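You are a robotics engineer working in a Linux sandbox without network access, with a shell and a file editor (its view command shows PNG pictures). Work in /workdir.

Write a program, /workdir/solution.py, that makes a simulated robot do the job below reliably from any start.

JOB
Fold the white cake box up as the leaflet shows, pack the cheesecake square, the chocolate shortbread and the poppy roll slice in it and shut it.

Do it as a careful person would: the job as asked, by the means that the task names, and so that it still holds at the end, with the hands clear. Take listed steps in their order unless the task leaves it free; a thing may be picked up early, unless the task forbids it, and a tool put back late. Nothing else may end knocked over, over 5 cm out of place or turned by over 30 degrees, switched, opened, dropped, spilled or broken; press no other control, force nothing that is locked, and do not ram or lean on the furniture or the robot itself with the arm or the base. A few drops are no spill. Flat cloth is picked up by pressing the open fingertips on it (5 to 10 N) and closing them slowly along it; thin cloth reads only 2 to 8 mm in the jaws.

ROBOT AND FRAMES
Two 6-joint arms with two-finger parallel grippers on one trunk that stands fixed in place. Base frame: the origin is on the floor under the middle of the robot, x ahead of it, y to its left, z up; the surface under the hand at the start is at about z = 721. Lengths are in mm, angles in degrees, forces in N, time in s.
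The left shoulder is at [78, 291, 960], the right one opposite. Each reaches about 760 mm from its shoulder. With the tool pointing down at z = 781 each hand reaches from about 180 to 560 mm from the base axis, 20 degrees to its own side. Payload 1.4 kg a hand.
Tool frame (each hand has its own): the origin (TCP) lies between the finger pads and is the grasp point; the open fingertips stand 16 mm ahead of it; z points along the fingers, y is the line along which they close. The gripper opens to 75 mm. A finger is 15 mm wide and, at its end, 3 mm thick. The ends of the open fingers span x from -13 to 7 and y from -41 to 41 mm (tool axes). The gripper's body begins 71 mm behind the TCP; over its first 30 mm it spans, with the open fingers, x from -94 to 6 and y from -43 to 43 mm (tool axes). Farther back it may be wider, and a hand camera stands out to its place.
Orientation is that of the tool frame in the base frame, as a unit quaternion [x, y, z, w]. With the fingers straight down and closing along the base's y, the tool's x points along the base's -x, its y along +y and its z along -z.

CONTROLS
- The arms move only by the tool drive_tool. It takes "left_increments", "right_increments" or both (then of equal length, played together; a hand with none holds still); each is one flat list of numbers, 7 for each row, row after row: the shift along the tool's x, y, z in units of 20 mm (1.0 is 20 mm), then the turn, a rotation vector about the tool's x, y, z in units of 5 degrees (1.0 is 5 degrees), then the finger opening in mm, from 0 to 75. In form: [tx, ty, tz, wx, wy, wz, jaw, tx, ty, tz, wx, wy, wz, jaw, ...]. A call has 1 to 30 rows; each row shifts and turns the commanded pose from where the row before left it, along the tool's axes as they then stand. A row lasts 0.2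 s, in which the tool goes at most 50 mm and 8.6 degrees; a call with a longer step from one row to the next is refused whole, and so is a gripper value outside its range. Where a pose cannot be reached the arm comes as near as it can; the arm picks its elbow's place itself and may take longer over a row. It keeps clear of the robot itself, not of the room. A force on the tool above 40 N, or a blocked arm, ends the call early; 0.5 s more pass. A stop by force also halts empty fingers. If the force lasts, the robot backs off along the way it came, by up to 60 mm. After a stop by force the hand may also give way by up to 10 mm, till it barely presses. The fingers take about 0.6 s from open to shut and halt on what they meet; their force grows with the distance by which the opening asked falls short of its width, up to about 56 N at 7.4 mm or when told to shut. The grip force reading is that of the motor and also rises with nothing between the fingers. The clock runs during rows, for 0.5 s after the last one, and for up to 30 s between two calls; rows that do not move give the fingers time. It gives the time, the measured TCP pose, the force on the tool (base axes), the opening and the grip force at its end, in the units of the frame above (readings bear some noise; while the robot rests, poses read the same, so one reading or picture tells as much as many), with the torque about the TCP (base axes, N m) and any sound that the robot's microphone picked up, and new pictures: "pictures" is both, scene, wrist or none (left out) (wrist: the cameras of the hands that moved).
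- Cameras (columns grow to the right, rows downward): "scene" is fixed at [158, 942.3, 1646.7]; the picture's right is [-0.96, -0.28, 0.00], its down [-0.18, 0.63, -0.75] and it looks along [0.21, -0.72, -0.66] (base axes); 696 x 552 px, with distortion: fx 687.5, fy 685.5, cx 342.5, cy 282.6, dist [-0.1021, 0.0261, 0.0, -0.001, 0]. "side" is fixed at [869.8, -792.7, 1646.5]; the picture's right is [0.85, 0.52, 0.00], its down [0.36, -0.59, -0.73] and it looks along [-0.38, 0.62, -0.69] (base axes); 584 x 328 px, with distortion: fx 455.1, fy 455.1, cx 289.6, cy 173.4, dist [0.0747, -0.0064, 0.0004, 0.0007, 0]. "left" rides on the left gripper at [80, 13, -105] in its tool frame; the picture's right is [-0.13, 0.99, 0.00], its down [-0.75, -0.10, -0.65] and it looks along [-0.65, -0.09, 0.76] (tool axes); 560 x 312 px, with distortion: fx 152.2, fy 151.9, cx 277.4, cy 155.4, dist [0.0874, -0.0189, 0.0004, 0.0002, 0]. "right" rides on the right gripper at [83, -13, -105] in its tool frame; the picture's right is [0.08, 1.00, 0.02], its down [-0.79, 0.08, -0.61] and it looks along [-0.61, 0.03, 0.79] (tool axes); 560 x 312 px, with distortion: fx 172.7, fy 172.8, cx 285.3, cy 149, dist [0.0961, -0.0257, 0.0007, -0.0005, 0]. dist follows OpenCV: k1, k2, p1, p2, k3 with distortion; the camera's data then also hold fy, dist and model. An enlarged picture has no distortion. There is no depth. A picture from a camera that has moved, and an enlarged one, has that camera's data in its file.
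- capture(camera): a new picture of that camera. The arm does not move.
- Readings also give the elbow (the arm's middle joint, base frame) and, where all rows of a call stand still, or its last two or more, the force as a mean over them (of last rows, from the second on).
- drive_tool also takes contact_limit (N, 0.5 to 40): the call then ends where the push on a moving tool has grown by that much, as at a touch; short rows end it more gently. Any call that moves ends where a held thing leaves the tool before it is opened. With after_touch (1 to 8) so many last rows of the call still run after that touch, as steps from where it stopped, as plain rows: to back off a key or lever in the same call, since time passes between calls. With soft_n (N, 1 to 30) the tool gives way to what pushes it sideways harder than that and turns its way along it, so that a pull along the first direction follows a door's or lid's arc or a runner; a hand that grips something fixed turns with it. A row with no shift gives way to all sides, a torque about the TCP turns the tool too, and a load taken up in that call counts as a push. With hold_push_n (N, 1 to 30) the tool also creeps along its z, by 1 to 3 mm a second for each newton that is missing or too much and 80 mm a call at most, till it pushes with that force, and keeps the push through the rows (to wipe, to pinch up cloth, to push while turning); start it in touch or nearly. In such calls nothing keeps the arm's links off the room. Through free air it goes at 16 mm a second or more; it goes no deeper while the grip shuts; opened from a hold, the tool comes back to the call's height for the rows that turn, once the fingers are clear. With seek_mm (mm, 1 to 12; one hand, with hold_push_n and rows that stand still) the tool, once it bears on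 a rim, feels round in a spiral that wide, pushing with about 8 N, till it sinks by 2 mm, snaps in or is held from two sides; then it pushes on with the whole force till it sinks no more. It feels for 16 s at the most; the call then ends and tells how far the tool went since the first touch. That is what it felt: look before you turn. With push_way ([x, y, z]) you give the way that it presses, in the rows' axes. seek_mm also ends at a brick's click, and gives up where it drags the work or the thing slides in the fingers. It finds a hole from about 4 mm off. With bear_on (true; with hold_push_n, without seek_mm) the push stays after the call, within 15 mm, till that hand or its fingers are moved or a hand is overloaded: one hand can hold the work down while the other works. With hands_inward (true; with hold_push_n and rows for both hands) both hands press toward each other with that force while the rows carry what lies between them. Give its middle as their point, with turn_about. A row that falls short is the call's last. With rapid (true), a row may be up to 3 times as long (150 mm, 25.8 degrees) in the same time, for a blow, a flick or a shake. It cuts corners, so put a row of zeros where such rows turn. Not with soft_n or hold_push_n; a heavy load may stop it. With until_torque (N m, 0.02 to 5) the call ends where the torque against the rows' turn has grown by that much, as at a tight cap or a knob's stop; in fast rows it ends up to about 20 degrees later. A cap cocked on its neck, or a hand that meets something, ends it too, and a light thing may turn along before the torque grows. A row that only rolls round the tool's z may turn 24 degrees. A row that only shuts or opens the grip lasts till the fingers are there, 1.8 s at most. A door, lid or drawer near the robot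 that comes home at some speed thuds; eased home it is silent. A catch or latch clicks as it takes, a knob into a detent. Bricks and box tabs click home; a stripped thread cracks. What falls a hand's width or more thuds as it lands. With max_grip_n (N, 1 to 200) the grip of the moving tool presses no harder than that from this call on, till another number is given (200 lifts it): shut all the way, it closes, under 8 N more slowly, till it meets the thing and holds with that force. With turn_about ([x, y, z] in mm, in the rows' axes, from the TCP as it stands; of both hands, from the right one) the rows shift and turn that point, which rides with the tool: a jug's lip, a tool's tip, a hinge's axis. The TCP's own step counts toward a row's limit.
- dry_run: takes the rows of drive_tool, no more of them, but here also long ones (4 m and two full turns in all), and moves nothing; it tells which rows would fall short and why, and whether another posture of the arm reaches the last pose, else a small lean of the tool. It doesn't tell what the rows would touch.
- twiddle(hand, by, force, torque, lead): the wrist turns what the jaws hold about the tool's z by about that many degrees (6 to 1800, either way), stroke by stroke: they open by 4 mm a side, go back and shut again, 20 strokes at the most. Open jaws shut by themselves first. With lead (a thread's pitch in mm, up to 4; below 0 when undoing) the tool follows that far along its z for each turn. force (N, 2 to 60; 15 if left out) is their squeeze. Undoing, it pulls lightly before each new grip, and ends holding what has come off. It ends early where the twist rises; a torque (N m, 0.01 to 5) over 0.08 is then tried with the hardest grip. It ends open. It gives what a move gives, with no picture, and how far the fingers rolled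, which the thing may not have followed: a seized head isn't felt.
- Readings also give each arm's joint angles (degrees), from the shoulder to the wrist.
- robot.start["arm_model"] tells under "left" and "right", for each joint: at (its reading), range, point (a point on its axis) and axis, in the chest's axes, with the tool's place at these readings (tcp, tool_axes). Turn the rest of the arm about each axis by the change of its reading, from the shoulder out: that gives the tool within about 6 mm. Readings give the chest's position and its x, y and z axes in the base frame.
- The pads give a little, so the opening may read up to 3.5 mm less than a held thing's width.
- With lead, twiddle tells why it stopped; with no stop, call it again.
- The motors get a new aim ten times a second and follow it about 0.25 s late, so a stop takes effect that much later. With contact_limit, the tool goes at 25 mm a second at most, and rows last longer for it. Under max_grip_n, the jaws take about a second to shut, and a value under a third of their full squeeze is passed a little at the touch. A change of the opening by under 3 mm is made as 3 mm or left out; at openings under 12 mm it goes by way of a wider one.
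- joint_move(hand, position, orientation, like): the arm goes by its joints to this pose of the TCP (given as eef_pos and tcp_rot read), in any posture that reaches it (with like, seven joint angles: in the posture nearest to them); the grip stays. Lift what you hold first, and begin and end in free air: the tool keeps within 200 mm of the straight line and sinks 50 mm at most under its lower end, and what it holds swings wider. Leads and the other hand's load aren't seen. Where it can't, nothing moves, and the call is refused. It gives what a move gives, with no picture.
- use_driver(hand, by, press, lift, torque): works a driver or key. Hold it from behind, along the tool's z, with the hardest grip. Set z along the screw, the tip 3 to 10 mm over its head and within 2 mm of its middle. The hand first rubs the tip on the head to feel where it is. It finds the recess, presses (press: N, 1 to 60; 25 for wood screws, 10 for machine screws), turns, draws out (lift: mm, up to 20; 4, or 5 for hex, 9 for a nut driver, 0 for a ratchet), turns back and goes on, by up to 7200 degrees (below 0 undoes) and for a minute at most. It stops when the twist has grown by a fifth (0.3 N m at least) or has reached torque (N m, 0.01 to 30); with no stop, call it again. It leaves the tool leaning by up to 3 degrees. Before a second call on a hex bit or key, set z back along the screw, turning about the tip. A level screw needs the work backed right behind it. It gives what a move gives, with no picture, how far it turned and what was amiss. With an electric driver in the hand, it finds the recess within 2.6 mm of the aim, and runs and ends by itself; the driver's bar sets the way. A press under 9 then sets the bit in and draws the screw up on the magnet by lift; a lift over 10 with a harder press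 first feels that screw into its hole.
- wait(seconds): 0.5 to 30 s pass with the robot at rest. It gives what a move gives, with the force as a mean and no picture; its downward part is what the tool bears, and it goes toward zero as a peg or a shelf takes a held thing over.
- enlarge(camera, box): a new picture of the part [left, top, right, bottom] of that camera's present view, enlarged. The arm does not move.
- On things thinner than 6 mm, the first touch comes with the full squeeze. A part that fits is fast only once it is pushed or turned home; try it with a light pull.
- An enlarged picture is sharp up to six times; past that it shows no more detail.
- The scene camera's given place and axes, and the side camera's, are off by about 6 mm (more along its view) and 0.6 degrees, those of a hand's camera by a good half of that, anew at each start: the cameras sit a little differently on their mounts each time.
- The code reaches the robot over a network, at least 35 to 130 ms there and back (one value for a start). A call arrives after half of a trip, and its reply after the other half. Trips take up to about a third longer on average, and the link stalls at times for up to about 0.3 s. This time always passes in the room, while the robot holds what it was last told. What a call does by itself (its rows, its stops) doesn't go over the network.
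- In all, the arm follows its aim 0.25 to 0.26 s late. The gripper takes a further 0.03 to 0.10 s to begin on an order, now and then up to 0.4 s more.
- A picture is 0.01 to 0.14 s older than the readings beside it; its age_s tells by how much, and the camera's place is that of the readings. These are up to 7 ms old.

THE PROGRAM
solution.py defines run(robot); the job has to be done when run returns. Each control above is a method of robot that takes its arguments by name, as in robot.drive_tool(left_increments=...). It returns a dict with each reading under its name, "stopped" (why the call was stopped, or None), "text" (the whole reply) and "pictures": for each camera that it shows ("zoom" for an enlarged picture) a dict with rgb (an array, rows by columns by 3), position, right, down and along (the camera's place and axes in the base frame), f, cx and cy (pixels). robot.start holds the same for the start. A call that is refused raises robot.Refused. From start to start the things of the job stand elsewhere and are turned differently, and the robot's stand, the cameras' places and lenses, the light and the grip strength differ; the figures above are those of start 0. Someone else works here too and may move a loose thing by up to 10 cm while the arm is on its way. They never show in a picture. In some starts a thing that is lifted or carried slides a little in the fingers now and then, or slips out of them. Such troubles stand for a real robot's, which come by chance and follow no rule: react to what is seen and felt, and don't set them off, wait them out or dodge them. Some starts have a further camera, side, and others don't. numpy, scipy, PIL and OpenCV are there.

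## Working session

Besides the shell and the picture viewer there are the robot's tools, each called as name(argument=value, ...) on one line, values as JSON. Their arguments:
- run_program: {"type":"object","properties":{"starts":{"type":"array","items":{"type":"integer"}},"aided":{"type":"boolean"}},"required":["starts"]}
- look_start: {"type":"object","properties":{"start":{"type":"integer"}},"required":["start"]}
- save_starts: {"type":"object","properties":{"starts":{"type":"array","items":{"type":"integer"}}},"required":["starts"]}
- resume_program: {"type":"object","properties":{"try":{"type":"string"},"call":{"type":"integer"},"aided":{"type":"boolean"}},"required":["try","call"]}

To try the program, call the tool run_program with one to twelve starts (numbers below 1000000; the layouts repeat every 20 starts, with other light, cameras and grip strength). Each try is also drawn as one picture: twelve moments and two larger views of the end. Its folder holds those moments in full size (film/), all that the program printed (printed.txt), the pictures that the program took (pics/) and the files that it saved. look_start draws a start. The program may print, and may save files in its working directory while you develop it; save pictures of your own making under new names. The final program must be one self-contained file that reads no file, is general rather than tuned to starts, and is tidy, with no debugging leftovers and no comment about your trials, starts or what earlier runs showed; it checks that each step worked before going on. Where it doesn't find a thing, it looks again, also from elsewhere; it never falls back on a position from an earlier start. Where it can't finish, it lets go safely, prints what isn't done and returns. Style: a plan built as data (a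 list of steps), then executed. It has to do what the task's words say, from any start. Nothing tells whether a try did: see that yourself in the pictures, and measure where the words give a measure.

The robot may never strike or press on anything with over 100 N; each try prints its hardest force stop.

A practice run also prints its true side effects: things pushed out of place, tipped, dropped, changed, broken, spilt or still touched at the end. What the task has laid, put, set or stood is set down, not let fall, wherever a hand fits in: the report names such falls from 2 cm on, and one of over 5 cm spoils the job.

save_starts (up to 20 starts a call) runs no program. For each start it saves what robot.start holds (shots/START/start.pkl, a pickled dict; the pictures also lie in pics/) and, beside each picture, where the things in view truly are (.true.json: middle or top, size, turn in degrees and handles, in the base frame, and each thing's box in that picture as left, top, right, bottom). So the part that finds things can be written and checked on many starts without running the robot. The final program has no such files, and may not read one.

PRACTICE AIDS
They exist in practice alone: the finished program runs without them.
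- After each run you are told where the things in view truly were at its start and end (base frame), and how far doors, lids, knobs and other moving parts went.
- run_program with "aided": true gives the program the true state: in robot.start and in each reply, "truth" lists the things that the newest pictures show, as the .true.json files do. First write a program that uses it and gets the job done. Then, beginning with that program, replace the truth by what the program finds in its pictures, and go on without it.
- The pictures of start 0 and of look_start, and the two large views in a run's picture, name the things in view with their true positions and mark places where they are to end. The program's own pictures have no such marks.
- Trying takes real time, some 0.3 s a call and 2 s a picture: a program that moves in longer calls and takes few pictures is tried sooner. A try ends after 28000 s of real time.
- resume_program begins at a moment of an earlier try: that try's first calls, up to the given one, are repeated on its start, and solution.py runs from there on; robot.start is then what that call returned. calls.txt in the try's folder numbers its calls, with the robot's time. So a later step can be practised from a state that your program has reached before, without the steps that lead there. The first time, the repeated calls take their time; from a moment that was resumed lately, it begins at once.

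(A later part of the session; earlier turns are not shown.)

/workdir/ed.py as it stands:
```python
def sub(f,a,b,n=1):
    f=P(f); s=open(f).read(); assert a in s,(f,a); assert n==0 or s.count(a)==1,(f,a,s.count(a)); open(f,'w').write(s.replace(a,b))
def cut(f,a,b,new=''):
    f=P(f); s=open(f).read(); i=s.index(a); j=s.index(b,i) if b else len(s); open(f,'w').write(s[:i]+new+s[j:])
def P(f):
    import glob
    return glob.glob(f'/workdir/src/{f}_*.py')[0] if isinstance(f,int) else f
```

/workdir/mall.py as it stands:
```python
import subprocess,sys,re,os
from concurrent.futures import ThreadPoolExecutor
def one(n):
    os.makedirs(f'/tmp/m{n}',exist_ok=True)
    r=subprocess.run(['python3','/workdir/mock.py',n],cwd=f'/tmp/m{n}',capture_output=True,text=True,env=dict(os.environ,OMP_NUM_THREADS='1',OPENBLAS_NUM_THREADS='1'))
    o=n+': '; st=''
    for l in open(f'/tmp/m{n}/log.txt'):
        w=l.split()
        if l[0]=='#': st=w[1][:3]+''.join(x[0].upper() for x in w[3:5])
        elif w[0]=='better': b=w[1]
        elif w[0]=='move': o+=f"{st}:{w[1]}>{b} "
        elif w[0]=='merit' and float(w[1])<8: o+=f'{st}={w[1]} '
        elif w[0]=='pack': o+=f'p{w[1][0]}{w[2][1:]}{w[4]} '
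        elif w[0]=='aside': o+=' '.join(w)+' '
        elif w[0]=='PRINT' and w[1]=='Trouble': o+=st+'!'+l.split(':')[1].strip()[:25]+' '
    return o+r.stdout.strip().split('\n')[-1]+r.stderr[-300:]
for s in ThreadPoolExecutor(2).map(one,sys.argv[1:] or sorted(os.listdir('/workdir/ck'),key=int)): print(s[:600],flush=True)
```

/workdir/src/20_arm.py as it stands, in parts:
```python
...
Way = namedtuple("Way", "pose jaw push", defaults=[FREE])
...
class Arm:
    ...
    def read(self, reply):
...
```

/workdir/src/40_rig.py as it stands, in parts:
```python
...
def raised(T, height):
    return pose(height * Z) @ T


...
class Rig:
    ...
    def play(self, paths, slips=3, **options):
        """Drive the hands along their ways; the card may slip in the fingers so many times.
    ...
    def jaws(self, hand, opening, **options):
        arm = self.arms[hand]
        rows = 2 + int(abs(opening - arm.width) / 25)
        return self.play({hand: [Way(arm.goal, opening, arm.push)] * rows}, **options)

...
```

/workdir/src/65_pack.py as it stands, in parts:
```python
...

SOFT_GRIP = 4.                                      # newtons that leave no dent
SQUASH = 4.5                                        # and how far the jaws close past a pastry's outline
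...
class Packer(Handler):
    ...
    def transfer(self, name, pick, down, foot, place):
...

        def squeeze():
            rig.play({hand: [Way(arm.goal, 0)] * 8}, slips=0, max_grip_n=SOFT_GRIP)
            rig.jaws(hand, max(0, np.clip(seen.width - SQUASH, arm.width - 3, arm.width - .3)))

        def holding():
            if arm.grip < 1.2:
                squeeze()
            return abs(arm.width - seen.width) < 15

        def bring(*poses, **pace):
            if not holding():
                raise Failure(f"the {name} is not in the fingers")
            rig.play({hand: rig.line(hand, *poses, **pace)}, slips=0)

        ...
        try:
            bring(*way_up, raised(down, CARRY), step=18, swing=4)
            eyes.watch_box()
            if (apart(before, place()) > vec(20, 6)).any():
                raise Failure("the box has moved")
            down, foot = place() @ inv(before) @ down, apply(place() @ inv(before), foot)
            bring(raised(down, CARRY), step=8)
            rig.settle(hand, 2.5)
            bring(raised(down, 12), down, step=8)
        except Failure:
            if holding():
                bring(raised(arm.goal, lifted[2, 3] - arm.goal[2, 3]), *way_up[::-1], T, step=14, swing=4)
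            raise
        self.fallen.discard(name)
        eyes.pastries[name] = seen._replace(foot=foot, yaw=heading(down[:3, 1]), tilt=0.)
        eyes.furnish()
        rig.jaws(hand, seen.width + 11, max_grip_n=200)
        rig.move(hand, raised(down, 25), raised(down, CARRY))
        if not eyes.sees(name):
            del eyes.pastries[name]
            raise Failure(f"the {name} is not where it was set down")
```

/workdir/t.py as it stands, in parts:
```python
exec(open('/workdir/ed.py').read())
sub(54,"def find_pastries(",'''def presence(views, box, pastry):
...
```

```bash
cd /workdir && grep -n "max_grip_n" src/* | cut -c1-170; cat > e.py <<'E'
exec(open('/workdir/ed.py').read())
cut(65,'SOFT_GRIP = 4.','BITE = ','''SOFT_GRIP = 1.6                                     # newtons by which the jaws feel a pastry
SQUASH = 4.                                         # how far they close past its outline, which leaves no dent
''')
cut(65,'''        def squeeze():''','''        def bring(''','''        def holding():
            while arm.grip < SOFT_GRIP and arm.jaw > seen.width - 2 * SQUASH:
                rig.jaws(hand, arm.jaw - 3.1)
            return arm.grip >= SOFT_GRIP

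''')
sub(65,'''        squeeze()
        self.fallen.add(name)''','''        rig.play({hand: [Way(arm.goal, min(arm.jaw, seen.width - SQUASH + wider)) for wider in (22, 15, 10, 6.4, 3.2, 0, 0)]}, slips=6)
        self.fallen.add(name)''')
sub(65,'''            bring(raised(down, 12), down, step=8)
''','''            bring(raised(down, 30), step=8)
            bring(down, step=8)
''')
sub(65,'rig.jaws(hand, seen.width + 11, max_grip_n=200)','rig.jaws(hand, seen.width + 11)')
E
python3 e.py; sed -n '/def restart/,/def links/p' src/20_arm.py; sed -n '/def aim/,$p' src/20_arm.py; sed -n '/def rows/,/def play/p' src/40_rig.py
```

```text
src/40_rig.py:213:                self.play({hand: [Way(T, arm.width + 18 * holding)] * 3}, max_grip_n=200)
src/60_fold.py:249:                rig.jaws(hand, 0, max_grip_n=9)
src/60_fold.py:252:            rig.play({hand: [astride(8, 22)] * 3}, max_grip_n=200)
src/65_pack.py:175:            rig.play({hand: [Way(arm.goal, 0)] * 8}, slips=0, max_grip_n=SOFT_GRIP)
src/65_pack.py:209:        rig.jaws(hand, seen.width + 11, max_grip_n=200)
    def restart(self, command):
        """Take a pose as the one that the motors are aiming at."""
        self.command = command
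        self.q_goal = self.ik(command)[0]
        self.trim, self.lead = np.zeros((2, 6))
        self.push = FREE

    def read(self, reply):
        self.reading = pose(reply[self.name + "_eef_pos"],
                            Rotation.from_quat(reply[self.name + "_tcp_rot"]).as_matrix())
        q = np.radians(np.array(reply[self.name + "_joint angles"])[JOINTS])
        T, J = self.jacobian(q)
        q = q + np.linalg.pinv(J[:3]) @ (self.reading[:3, 3] - T[:3, 3])
        self.way = np.clip(self.way + (q - self.q) / BACKLASH, -1, 1)
        self.q = q
        self.width = reply[self.name + "_width"]
        self.grip = reply[self.name + "_grasp_force"]

    def links(self, q):
    def aim(self, way):
        """The commanded pose that takes the hand to a true pose, where it gives a push."""
        q = np.clip(self.ik(way.pose)[0], self.low, self.high)
        q = q - self.bend(q - self.bend(q), push=way.push)
        self.lead = np.clip(self.lead + (q - self.q_goal) / np.radians(.15), -1, 1)
        self.q_goal, self.push, self.jaw = q, way.push, float(np.clip(way.jaw, 0, 75))
        give = self.jacobian(q, TIP)[1].T @ way.push / 1000 / STIFFNESS
        aim = np.clip(q + give + self.trim + .85 * STICTION * self.lead,
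                      self.low + [.03, .03, .33, .03, .03, .03], self.high - .03)
        return self.fk(aim)


    def rows(self, paths):
        """The drive rows of {hand: [Way, ...]}, and the entry that each row belongs to."""
        rows, entries = {h: [] for h in paths}, []
        for i in range(max(map(len, paths.values()), default=0)):
            aims = {h: self.arms[h].aim(p[min(i, len(p) - 1)]) for h, p in paths.items()}
            n = 1 + int(max(max(apart(self.arms[h].command, T) / vec(45, 8)) for h, T in aims.items()))
            entries += [i] * n
            for h, T in aims.items():
                arm = self.arms[h]
                stops = [blend(arm.command, T, k / n) for k in range(n + 1)]
                for A, B in zip(stops, stops[1:]):
                    step = inv(A) @ B
                    rows[h].append([*step[:3, 3] / 20, *np.degrees(rotvec(step[:3, :3])) / 5, arm.jaw])
                arm.command = T
        return rows, entries

    def play(self, paths, slips=3, **options):
```

```bash
cd /workdir; ./mk 'calls=1500,trace=["pack"],stop="shut the lid"' 089_start30 612
```

```text
(no output)
```

resume_program(try="089_start30", call=612, aided=true)

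```text
start 30: the program ran to its end; ended at 1116 s after 124 calls; force stops 0; side effects: none; picture: runs/095_start30/film.png
truly, at the start (base frame, mm): white cake box middle [365.0, 168.0, 718.0], turned 164.0 degrees; cheesecake square middle [557.0, 148.0, 729.0], turned -171.0 degrees; white cake box inside top [364.0, 167.0, 719.0], turned 164.0 degrees; chocolate shortbread middle [514.0, -57.0, 730.0], turned -109.0 degrees; poppy roll slice middle [434.0, -184.0, 729.0], turned 0.0 degrees; folded daffodil napkin middle [464.0, -571.0, 832.0], turned 45.0 degrees; white cake box right side middle [257.0, 199.0, 718.0], turned to 0.0 degrees (shut 90.0, open 0.0); white cake box back wall middle [332.0, 57.0, 718.0], turned to -0.0 degrees (shut 90.0, open 0.0); white cake box right back ear middle [225.0, 89.0, 718.0], turned to 0.0 degrees (shut 90.0, open 0.0); white cake box left side middle [472.0, 136.0, 718.0], turned to 0.0 degrees (shut 90.0, open 0.0); white cake box left back ear middle [440.0, 26.0, 718.0], turned to 0.0 degrees (shut 90.0, open 0.0); white cake box front wall middle [397.0, 279.0, 718.0], turned to -0.0 degrees (shut 90.0, open 0.0); white cake box lid middle [301.0, -51.0, 718.0], turned to 0.0 degrees (shut 90.0, open 0.0); white cake box right front ear middle [290.0, 311.0, 718.0], turned to -0.0 degrees (shut 90.0, open 0.0); white cake box right lid wing middle [201.0, -26.0, 718.0], turned to 0.0 degrees (shut 90.0, open 0.0); white cake box wall top middle [405.0, 306.0, 718.0], turned to -0.0 degrees (shut 90.0, open 0.0)
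truly, at the end (base frame, mm): white cake box middle [341.0, 136.0, 718.0], turned 172.0 degrees; cheesecake square middle [370.0, 100.0, 730.0], turned 173.0 degrees; white cake box inside top [341.0, 135.0, 719.0], turned 172.0 degrees; chocolate shortbread middle [301.0, 105.0, 730.0], turned -98.0 degrees; poppy roll slice middle [343.0, 167.0, 730.0], turned 86.0 degrees; white cake box wall top middle [353.0, 223.0, 770.0], turned to 89.1 degrees (shut 90.0, open 0.0); white cake box inner wall middle [353.0, 220.0, 745.0], turned to 90.1 degrees (shut 90.0, open 0.0); white cake box front wall middle [354.0, 225.0, 744.0], turned to 89.5 degrees (shut 90.0, open 0.0); white cake box right front ear middle [297.0, 230.0, 744.0], turned to 89.6 degrees (shut 90.0, open 0.0); white cake box right side middle [256.0, 148.0, 744.0], turned to 90.5 degrees (shut 90.0, open 0.0); white cake box left front ear middle [409.0, 215.0, 744.0], turned to 89.6 degrees (shut 90.0, open 0.0); white cake box left side middle [426.0, 124.0, 744.0], turned to 90.3 degrees (shut 90.0, open 0.0); white cake box right back ear middle [272.0, 59.0, 744.0], turned to 92.1 degrees (shut 90.0, open 0.0); white cake box left back ear middle [387.0, 43.0, 744.0], turned to 93.1 degrees (shut 90.0, open 0.0); white cake box back wall middle [325.0, 21.0, 718.0], turned to -0.0 degrees (shut 90.0, open 0.0); white cake box lid middle [310.0, -89.0, 723.0], turned to 3.2 degrees (shut 90.0, open 0.0)
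truly, parts that move: white cake box right side turns from 90 (shut) to 0 (open) degrees: 0 at the start, 0 to 90.5 on the way, 90.5 at the end; white cake box back wall turns from 90 (shut) to 0 (open) degrees: -0 at the start, -3.8 to -0 on the way, -0 at the end; white cake box right back ear turns from 90 (shut) to 0 (open) degrees: 0 at the start, 0 to 92.2 on the way, 92.1 at the end; white cake box left side turns from 90 (shut) to 0 (open) degrees: 0 at the start, 0 to 90.4 on the way, 90.3 at the end; white cake box left back ear turns from 90 (shut) to 0 (open) degrees: 0 at the start, 0 to 93.1 on the way, 93.1 at the end; white cake box front wall turns from 90 (shut) to 0 (open) degrees: -0 at the start, -0 to 89.5 on the way, 89.5 at the end; white cake box lid turns from 90 (shut) to 0 (open) degrees: 0 at the start, 0 to 3.7 on the way, 3.2 at the end; white cake box right front ear turns from 90 (shut) to 0 (open) degrees: -0 at the start, -0 to 89.6 on the way, 89.6 at the end
```

```bash
cd /workdir && grep -E "inspect|che\[|cho\[|pop\[|PRINT|^pack" runs/095_start30/log.txt | cut -c1-110
```

```text
pack left (46, 180) 8 (35, -35) 90
inspect 79.5 [-8.5  0.3  0. ] -1.3 49.8
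    #640 l[291 -17 8] e[-0 -0 1] w46.5 g3 che[5 1 -6]t0  {'stopped': 'stopped in row 7 (left hand): the held t
    #643 l[290 -17 8] e[-0 0 0] w46.5 g3 che[5 -0 -6]t0 r[-39 -486 190] e[1 1 1] w44.8  
    #644 l[36 -34 90] e[2 1 -2] w46.5 g2 che[-4 -0 -11]t38 chee[31,-24,88]  
    #648 l[34 -32 91] e[0 3 -1] w46.5 g3 che[-5 1 -10]t39 chee=0  
    #649 l[36 -35 92] e[1 -0 -0] w46.5 g3 che[-5 0 -10]t38  
    #650 l[33 -34 35] e[-1 1 1] w46.5 g3 che[-4 0 -9]t38 chee[28,-30,34]  
    #651 l[35 -35 11] e[0 -0 6] w46.5 g2 che[1 -1 -7]t0 box[269,140,718]y3t0 bw=0 chee[35,-32,12]  
    #652 l[35 -36 8] e[1 -1 4] w61.6 che[1 -0 -5]t0  
pack left (44, 180) 8 (-35, -35) 90
inspect 84.8 [-7.1  2.8  0. ] 0.3 47.3
    #686 l[200 -169 8] e[1 -0 1] w42.6 g3 cho[0 -0 -3]t0  {'stopped': 'stopped in row 7 (left hand): the held 
    #689 l[200 -170 8] e[1 -1 1] w42.6 g4 cho[0 -0 -3]t0 r[-23 -483 190] e[1 1 1] w44.8  
    #690 l[-35 -35 91] e[1 -0 -2] w42.6 g3 cho[-6 1 -6]t37  
    #694 l[-36 -34 91] e[-0 1 -2] w42.6 g4 cho[-6 1 -5]t37  
    #695 l[-37 -34 36] e[-1 1 2] w42.6 g4 cho[-6 1 -5]t37 choc[-41,-34,39]  
    #696 l[-35 -35 10] e[1 -0 5] w42.8 g4 cho[-3 -0 -5]t3 choc[-35,-36,13]  
    #697 l[-35 -35 9] e[0 -0 4] w58.8 cho[-2 -1 -5]t0 choc[-35,-36,12]  
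pack right (24, 180) 24 (0, 31) 0
inspect 81.2 [-2.4 -0.9  0. ] -0.0 46.9
    #718 r[135 -301 5] e[-2 1 -1] w42.6 g6 pop[1 -0 -2]t3  {'stopped': 'stopped in row 7 (right hand): the hel
    #721 l[-121 191 190] e[2 -0 0] w58.8 r[135 -302 5] e[-2 -0 -1] w42.6 g5 pop[0 -1 -2]t3  
    #722 r[-0 32 96] e[-0 -0 1] w42.6 g5 pop[-0 2 -4]t2  
    #726 r[1 33 95] e[1 1 0] w42.6 g5 pop[-1 2 -4]t2  
    #727 r[-1 31 38] e[-1 -1 2] w42.6 g5 pop[-0 1 -3]t2 popp[-2,31,43]  
    #728 r[-1 31 8] e[-1 -1 1] w42.6 g5 pop[-0 1 -3]t2 popp[-2,31,13]  
    #729 r[-1 31 8] e[-1 -1 2] w57.7 pop[-0 1 -4]t0 popp[-2,31,12]  
```

```bash
cd /workdir && ls old && wc -l src/* && cat mkfinal
```

```text
20_arm_v1.py
60_fold_inair.py
solution_074.py
src_048
src_049
src_056
src_057
src_058
src_060
src_062
src_064
src_067
src_069
src_070
src_074
src_080
src_088
src_089
   126 src/10_geom.py
   186 src/20_arm.py
   147 src/30_box.py
    56 src/35_room.py
   216 src/40_rig.py
   142 src/50_view.py
   151 src/52_eyes.py
   161 src/54_room.py
   198 src/56_look.py
   250 src/58_hands.py
   385 src/60_fold.py
   210 src/65_pack.py
    92 src/70_plan.py
  2320 total
#!/usr/bin/env python3
"""Builds the final solution.py: src without the note()/trace() lines."""
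import glob,re
s=''.join(open(f).read() for f in sorted(glob.glob('/workdir/src/*.py')))
s=re.sub(r'(?m)^ +(note|trace)\(.*\)\n','',s)
s=re.sub(r'\n{4,}','\n\n\n',s)
assert not re.search(r'(?<![.\w])(note|trace|xyw)\(',s)
compile(s,'solution.py','exec'); open('/workdir/solution.py','w').write(s); print(len(s.splitlines()),'lines')
```

```bash
cd /workdir && cat src/65_pack.py
```

```text
# ---------------------------------------------------------------- packing

SOFT_GRIP = 1.6                                     # newtons by which the jaws feel a pastry
SQUASH = 4.                                         # how far they close past its outline, which leaves no dent
BITE = vec(-2, 0, 8)                                # the tool's point in the middle of a pastry
LENS = vec(82, 0, -105)                             # about where a hand's camera sits
CARRY = 88.                                         # the lift that clears the walls
BENCH = vec(330, -130, 0), vec(330, 260, 2000)      # the line along which the box is worked on
ASIDE = 200.                                        # how far from it a pastry is out of the way
SPOTS = (35, -35), (-35, -35), (0, 31), (35, 33), (-35, 33), (0, -35), (35, 0), (-35, 0)


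def spacing(spots, taken):
    """How far some spots of the base lie from each other and from those that are taken, up to enough."""
    return min([58, *(np.abs(np.subtract(a, b)).max() for i, a in enumerate(spots) for b in (*spots[:i], *taken))])


def off_bench(points):
    return np.linalg.norm(points - np.clip(points, *BENCH), axis=-1)


def astride_pastry(foot, azimuth, pitch):
    """The tool round a pastry, with the fingertips just clear of what it lies on."""
    T = placed(foot, downward(azimuth, -pitch), BITE)
    return raised(T, foot[2] + 3 - apply(T, [[6, 0, 16], [-6, 0, 16]])[:, 2].min())


class Packer(Handler):
    """Sets the pastries into the box."""

    def __init__(self, rig, eyes):
        super().__init__(rig, eyes)
        self.fallen = set()                         # pastries that were picked up and not set down

    def spot_of(self, name):
        return apply(inv(self.box.T), self.eyes.pastries[name].foot)[:2]

    def vacancies(self, inside):
        """The best spots for the other pastries while some lie in the box, and their spacing."""
        taken = [self.spot_of(name) for name in inside]
        return max(((spacing(spots, taken), spots) for spots in combinations(SPOTS, len(PASTRIES) - len(inside))), key=by_merit)

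    def inside(self):
        return [name for name in self.eyes.pastries if np.abs(self.spot_of(name)).max() < 60]

    def packed(self, name):
        """Whether a pastry was set in the box and, with those that go in before it, leaves room for the rest."""
        earlier = list(PASTRIES)[:list(PASTRIES).index(name) + 1]
        return (name in set(self.inside()) - self.fallen and not upended(self.eyes.pastries[name])
                and self.vacancies(set(earlier) & set(self.inside()))[0] > 52)

    def picks(self, name):
        """The ways to pick a pastry up, ranked."""
        eyes, pastry = self.eyes, self.eyes.pastries[name]
        lift, jaw = (CARRY, min(75, pastry.width + 15)) if eyes.aboard(name) else (45, 75)
        foot, pitches, step = pastry.foot, (*range(0, 40, 4), *range(40, 56, 2)), 360 // pastry.corners
        if upended(pastry):
            foot, pitches, step = prism(pastry).mean(0) - 9 * Z, (*range(-40, 0, 4), *pitches), 180
        eyes.furnish(but=name)
        picks = self.ranked([Option(hand, [raised(T, lift), T], jaw, (pitch, azimuth))
                             for pitch in pitches for azimuth in range(90, 450, step)
                             for T in [astride_pastry(foot, pastry.yaw + azimuth, pitch)] for hand in HANDS], np.eye(4), 0)
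        eyes.furnish()
        return [(min(merit, self.elbow_room(apply(pick.poses[1], [[0, -jaw / 2, 8], [0, jaw / 2, 8]]), name) - 8), pick, balls)
                for merit, pick, balls in picks]

    def elbow_room(self, fingers, name):
        """How far the fingers that take a pastry stay from the others in the box."""
        others = [self.eyes.pastries[other] for other in self.inside() if other != name]
        return min((np.abs((fingers - other.foot) @ rot(Z, other.yaw)).max(1).min() - other.width / 2 for other in others),
                   default=np.inf)

    def beside(self, picks, T):
        """Merit and option of each pick while the box stands at T, where it may be in the way or block the view."""
        box = self.box.moved(T)
        walls = cKDTree(self.standing(box))
        for merit, pick, (p, r) in picks:
            hidden, = box.hides(apply(pick.poses[0], LENS), apply(pick.poses[1], [BITE]) - 8 * Z)
            room = (walls.query(p, distance_upper_bound=80)[0] - r).min()
            yield min(merit + 8, room + 3, 5 if hidden else 15) - pick.detail[0] / 50, pick

    def top_side(self, pastry):
        """The way that a pastry's top faces; one that has tipped off a rim has its underside toward it."""
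        axis, card = attitude(pastry)[:, 2], self.standing(self.box)
        away = pastry.foot - card[cKDTree(card).query(pastry.foot)[1]]
        return -axis if upended(pastry) and axis[:2] @ away[:2] < 0 else axis

    def pair(self, top, picks, puts, origin, T, least):
        """The best merit with the box at T, and a way to pick up and one to put down that leave a pastry's top up."""
        def rated(merit, A, B):
            upright = top @ A[:3, :3] @ B[2, :3]
            slant = np.degrees(np.arccos(min(1, abs(upright))))
            merit -= max(slant / 12, slant / 2 - 18) + max(0, -3 * A[:3, 1] @ B[:3, 1])
            return merit if upright > 0 else min(merit, SCANT + merit / 20)

        puts = self.ranked(puts, T @ inv(origin), SCANT)
        return max([(least, None)] + [
            (rated(min(merit, worth + 8), pick.poses[0], put.poses[0]), [pick, put])
            for merit, pick in self.beside(picks, T) if merit > least
            for worth, put, _ in puts if put.hand == pick.hand], key=by_merit)

    def pack(self, name):
        """Set a pastry down on a free spot of the base, with the box moved to suit."""
        eyes, pastry = self.eyes, self.eyes.locate(name)
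        if self.packed(name):
            return
        origin, others = self.box.T, set(self.inside()) - {name}
        spot = self.vacancies(others)[1][0]
        closing = max((90, 0), key=lambda angle: min(
            min(110 - np.abs(finger).max(), spacing([finger], [self.spot_of(other) for other in others]))
            for finger in spot + 36 * np.outer((1, -1), (cosd(angle), sind(angle)))))
        puts = self.clear((Option(hand, [raised(T, CARRY), raised(T, 25), T], pastry.width + 11, (pitch, azimuth))
                           for pitch in range(-32 * upended(pastry), 41, 4)
                           for azimuth in heading(origin[:3, 0]) + closing + vec(90, -90)
                           for T in [astride_pastry(self.box.at("base", *spot, CARD / 2), azimuth, pitch)]
                           for hand in HANDS), 2)
        try:
            pick, put = self.arrange(partial(self.pair, self.top_side(pastry), self.picks(name), list(puts), origin),
                                     0 if eyes.aboard(name) else 3)
        except Crowded:
            self.fallen.discard(name)
            if eyes.aboard(name) and not self.packed(name):
                eyes.seek(list(eyes.over_box()), [name])
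            raise
        note("pack", pick.hand, pick.detail, put.detail[0], spot, closing)
        self.approach([pick], self.box.T)
        self.transfer(name, pick, self.box.T @ inv(origin) @ put.poses[-1], self.box.at("base", *spot, CARD / 2),
                      lambda: self.box.T)

    def on_card(self):
        """The pastries that lie on a panel other than the base, if only in part."""
        return [name for name, pastry in self.eyes.pastries.items()
                if self.rig.clutter.query(pastry.foot)[0] < pastry.width / 2 - 4 and name not in self.inside()]

    def put_aside(self):
        """Take the pastry that is most in the way of the folding to a free spot farther off."""
        eyes, room = self.eyes, self.rig.room
        loose = self.on_card() or [name for name, pastry in eyes.pastries.items()
                                   if not eyes.aboard(name) and off_bench(pastry.foot) < ASIDE]
        if not loose:
            return
        name = min(loose, key=lambda name: off_bench(eyes.pastries[name].foot))
        foot, spots = eyes.locate(name).foot, GROUND[::5, ::5].reshape(-1, 3) + (room.table + 1) * Z
        spots = spots[(off_bench(spots) > ASIDE + 15) & (room.depth[cells(spots)] > 60) & (spots[:, 0] > 240)
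                      & (room.from_things(spots) > 55) & (self.rig.clutter.query(spots)[0] > 60)]
        options = []
        for spot, (merit, pick) in product(sorted(spots, key=lambda spot: np.linalg.norm(spot - foot))[:80],
                                           sorted(self.beside(self.picks(name), self.box.T), key=by_merit)[:-13:-1]):
            shoulder = self.rig.arms[pick.hand].foot
            down = pose(spot, rot(Z, heading(spot - shoulder) - heading(foot - shoulder))) @ pose(-foot) @ pick.poses[1]
            way = [raised(blend(pick.poses[1], down, s), CARRY) for s in np.linspace(0, 1, 5)]
            options += [pick._replace(poses=[*pick.poses, *way, down], detail=tuple(spot))] * int(merit > SCANT)
        for _, option, _ in self.ranked(options, np.eye(4), 0)[:1]:
            note("aside", name, option.hand, np.array(option.detail))
            self.approach([option], self.box.T)
            self.transfer(name, option, option.poses[-1], vec(*option.detail), lambda: np.eye(4))

    def transfer(self, name, pick, down, foot, place):
        """Take a pastry gently from where the hand now sees it, and let go of it at a pose.

        That pose moves with what the pastry is set on, whose own pose place() gives."""
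        rig, eyes, hand, arm = self.rig, self.eyes, pick.hand, self.rig.arms[pick.hand]
        planned, seen = pick.poses[1], eyes.inspect(hand, name)
        centre = apply(planned, BITE)
        askew = wrap(seen.yaw - heading(planned[:3, 1]), 90) if sided(seen) else 0
        if np.linalg.norm((seen.foot - centre)[:2]) > 14 or abs(askew) > 14:
            raise Failure(f"the {name} has moved")
        T = pose((seen.foot - centre) * [1, 1, 0]) @ about(centre, rot(Z, askew)) @ planned
        lifted = max((raised(blend(T, down, s), CARRY) for s in np.arange(0, .4, .06)), key=lambda U: min(arm.spare([U]), 5))
        way_up, before = [raised(T, 15), raised(T, 42), lifted], place()

        def holding():
            while arm.grip < SOFT_GRIP and arm.jaw > seen.width - 2 * SQUASH:
                rig.jaws(hand, arm.jaw - 3.1)
            return arm.grip >= SOFT_GRIP

        def bring(*poses, **pace):
            if not holding():
                raise Failure(f"the {name} is not in the fingers")
            rig.play({hand: rig.line(hand, *poses, **pace)}, slips=0)

        for goal in (raised(T, 28), T):
            rig.move(hand, goal, step=10)
            rig.settle(hand)
        rig.play({hand: [Way(arm.goal, min(arm.jaw, seen.width - SQUASH + wider)) for wider in (22, 15, 10, 6.4, 3.2, 0, 0)]}, slips=6)
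        self.fallen.add(name)
        try:
            bring(*way_up, raised(down, CARRY), step=18, swing=4)
            eyes.watch_box()
            if (apart(before, place()) > vec(20, 6)).any():
                raise Failure("the box has moved")
            down, foot = place() @ inv(before) @ down, apply(place() @ inv(before), foot)
            bring(raised(down, CARRY), step=8)
            rig.settle(hand, 2.5)
            bring(raised(down, 30), step=8)
            bring(down, step=8)
        except Failure:
            if holding():
                bring(raised(arm.goal, lifted[2, 3] - arm.goal[2, 3]), *way_up[::-1], T, step=14, swing=4)
            raise
        self.fallen.discard(name)
        eyes.pastries[name] = seen._replace(foot=foot, yaw=heading(down[:3, 1]), tilt=0.)
        eyes.furnish()
        rig.jaws(hand, seen.width + 11)
        rig.move(hand, raised(down, 25), raised(down, CARRY))
        if not eyes.sees(name):
            del eyes.pastries[name]
            raise Failure(f"the {name} is not where it was set down")
```

```bash
cd /workdir && cp -r src old/src_096 && ./mk 'calls=1500' && timeout 560 python3 mall.py 2>&1 | tail -22 | cut -c1-200
```

```text
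0: pl48,36 pl24,12 pr20,20 calls 364 sim 765 cpu 12
1: priNS:5.1>12.0 pl32,32 pr28,24 pr24,24 calls 376 sim 806 cpu 13
2: priNS:3.0>12.0 priNS:7.7>12.0 turNB:7.6>11.9 raiBW:3.0>7.0 raiBW:7.0>11.3 priNW:4.0>12.0 priFO:5.8>12.0 pl20,20 pl36,8 pl4,4 shuLC:3.0>9.0 calls 417 sim 850 cpu 30
3: raiBW:3.0>11.3 priFW:4.2>11.3 priNW:3.0>12.0 pl28,28 pr12,12 pr28,28 calls 393 sim 846 cpu 16
4: aside poppy roll slice right [ 500. -480. 727.] turFF:6.3>12.0 priNW:3.2>11.1 pl42,36 pr24,24 pr28,28 calls 396 sim 830 cpu 16
5: priNS:4.3>12.0 turFF:3.0>12.0 rolFW:3.0>12.0 turFB:3.0>12.0 priNW:3.0>11.8 priNW:3.0>12.0 priFO:5.5>12.0 pl28,28 pl28,12 pr50,40 shuLC:3.0>9.0 calls 426 sim 903 cpu 30
6: priNS:3.0>12.0 pl20,20 pl24,24 pr24,24 calls 375 sim 793 cpu 10
7: priNS:7.0>12.0 raiBW:5.0>11.2 priFW:6.8>12.0 priNW:3.0>12.0 pr16,16 pl20,20 pl28,28 calls 397 sim 841 cpu 13
8: priFS:7.9>12.0 priNS:3.0>12.0 turFB:3.0>12.0 pl36,36 pr12,12 pl48,40 calls 389 sim 834 cpu 12
9: priFS:4.6>11.8 priNS:3.0>12.0 turFF:3.1>12.0 turNF:3.0>12.0 turFB:3.0>12.0 turNB:3.0>8.8 raiBW:3.0>11.3 pacCS:3.0>11.7 pr40,36 pr32,8 pl40,40 shuLC:6.5>9.0 calls 432 sim 882 cpu 54
10: raiBW:3.0>11.3 priNW:3.0>12.0 priNW:5.5>12.0 priFO:7.9>12.0 pacCS:7.2>11.3 pl42,8 pacCS:3.0>11.4 pr40,28 pr36,36 shuLC:7.8>9.6 calls 422 sim 892 cpu 29
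11: priNS:3.0>11.6 raiBW:3.7>11.0 priNW:7.8>12.0 pl32,32 pl28,20 pr32,32 calls 388 sim 803 cpu 12
12: priNS:7.7>12.0 priNW:4.8>11.2 pl36,36 pl28,28 pr28,28 calls 378 sim 796 cpu 11
13: turFB:3.8>12.0 raiBW:7.0>10.8 priFW:5.5>11.2 priNW:3.0>12.0 priNW:3.0>12.0 priFO:5.5>12.0 pr16,16 pacCS:6.2>11.9 pr36,8 pl40,40 calls 422 sim 883 cpu 30
14: priNS:3.0>12.0 turNB:3.0>11.3 raiBW:3.0>9.8 priFW:4.7>12.0 priNW:3.0>11.7 priNW:6.8>9.3 pr4,4 pacCS:3.0>14.8 pr8,8 pl24,24 shuLC:6.7>9.8 calls 431 sim 904 cpu 37
15: priNW:7.9>11.8 priNW:6.2>12.0 priFO:5.5>12.0 pr24,24 pl16,16 pl40,40 shuLC:3.0>9.0 calls 395 sim 833 cpu 17
16: priNS:3.0>11.6 pl20,20 pl24,12 pl32,32 calls 370 sim 793 cpu 16
17: turFB:3.2>12.0 raiBW:6.1>11.3 priNW:3.0>11.6 priFO:5.5>11.6 pacCS:3.0>11.4 pl46,36 pl36,12 pr32,32 calls 406 sim 860 cpu 21
18: priNS:3.0>11.8 turFF:6.0>11.0 priNW:3.0>12.0 pl36,36 pl20,16 pr24,24 calls 386 sim 799 cpu 13
19: priFS:5.0>12.0 priNS:3.0>11.3 raiBW:6.2>11.1 pl24,24 pr36,20 pr28,28 calls 385 sim 824 cpu 16
```

```bash
cd /workdir && cat t27.py | cut -c1-200; cat grips.py | cut -c1-200
```

```text
from off import *
TH={n:things(n) for n in range(20)}; R=[]
for p in sorted(glob.glob('runs/0[678][0-9]_start*/log.txt')):
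    run,n=map(int,re.findall(r'\d+',p)); cur=None; pit=None
    if run<67: continue
    def fin(c):
        if c and len(c['g'])>2 and c['pit']:
            k=next(k for k in PASTRIES if k[:3]==c['g'][0][0]); s=TH[n%20].get(k,{}).get('size')
            up=[g for g in c['g'] if g[5]>60]
            if s and up: R.append([run,n,list(PASTRIES).index(k),*c['pit'],s[0],s[2],c['w']-s[0],c['dx'],s[0]-c['g'][0][1],s[0]-min(g[1] for g in c['g']),up[0][2],c['g'][0][4],up[0][4],up[0][3]])
    for l in open(p):
        m=re.match(r'pack \w+ \((\d+), \d+\) (\d+)',l)
        if m: pit=int(m[1]),int(m[2])
        if l.startswith('aside'): pit=None
        if l.startswith('inspect'): fin(cur); cur=dict(w=float(l.split()[-1]),dx=float(re.search(r'\[\s*(\S+)',l)[1]),pit=pit,g=[])
        m=re.search(r'\[\S+ \S+ (\S+)\] e\S+ \S+ \S+ w([\d.]+) g(\d+) (che|cho|pop)\[(.*?)\]t(\d+)',l)
        if m and cur: cur['g'].append((m[4],float(m[2]),int(m[3]),int(m[6]),int(m[5].split()[2]),int(m[1])))
    fin(cur)
R=np.array(R); print(len(R)); print('run start kind pitch put W H seenW-W dx touch squash g z0 z1 tilt')
R=R[np.argsort(-R[:,10])]; print(np.rint(R[:16]).astype(int))
for lo,hi in((0,13),(13,25),(25,33),(33,41),(41,60)):
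    S=R[(R[:,3]>=lo)&(R[:,3]<hi)]; print(lo,len(S),S[:,7:].mean(0),S[:,7:].std(0))
np.set_printoptions(precision=2); print(np.corrcoef(R[:,[3,6,7,8,10,12,13]].T))
import glob,re,sys
for p in sorted(glob.glob('/workdir/runs/'+sys.argv[1]+'/log.txt')):
    o=p.split('/')[3][4:]+' '; cur=None
    for l in open(p):
        if l.startswith('inspect'):
            if cur: o+=fmt(cur)
            cur=[float(l.split()[-1])]
        m=re.search(r' w([\d.]+) g(\d+) (che|cho|pop)\[(.*?)\]t(\d+)',l)
        if m and cur is not None: cur.append((m[3],float(m[1]),int(m[2]),int(m[5]),m[4].split()[2]))
        fmt=lambda c: f"{c[1][0]}{c[1][1]:.0f}-{c[1][1]-min(x[1] for x in c[1:]):.0f}g{max(x[2] for x in c[1:])}t{max(x[3] for x in c[1:])} " if len(c)>1 else '- '
    if cur: o+=fmt(cur)
    print(o)
```

```bash
cd /workdir && ./mk 'calls=1500,trace=["pack"]'
```

```text
(no output)
```

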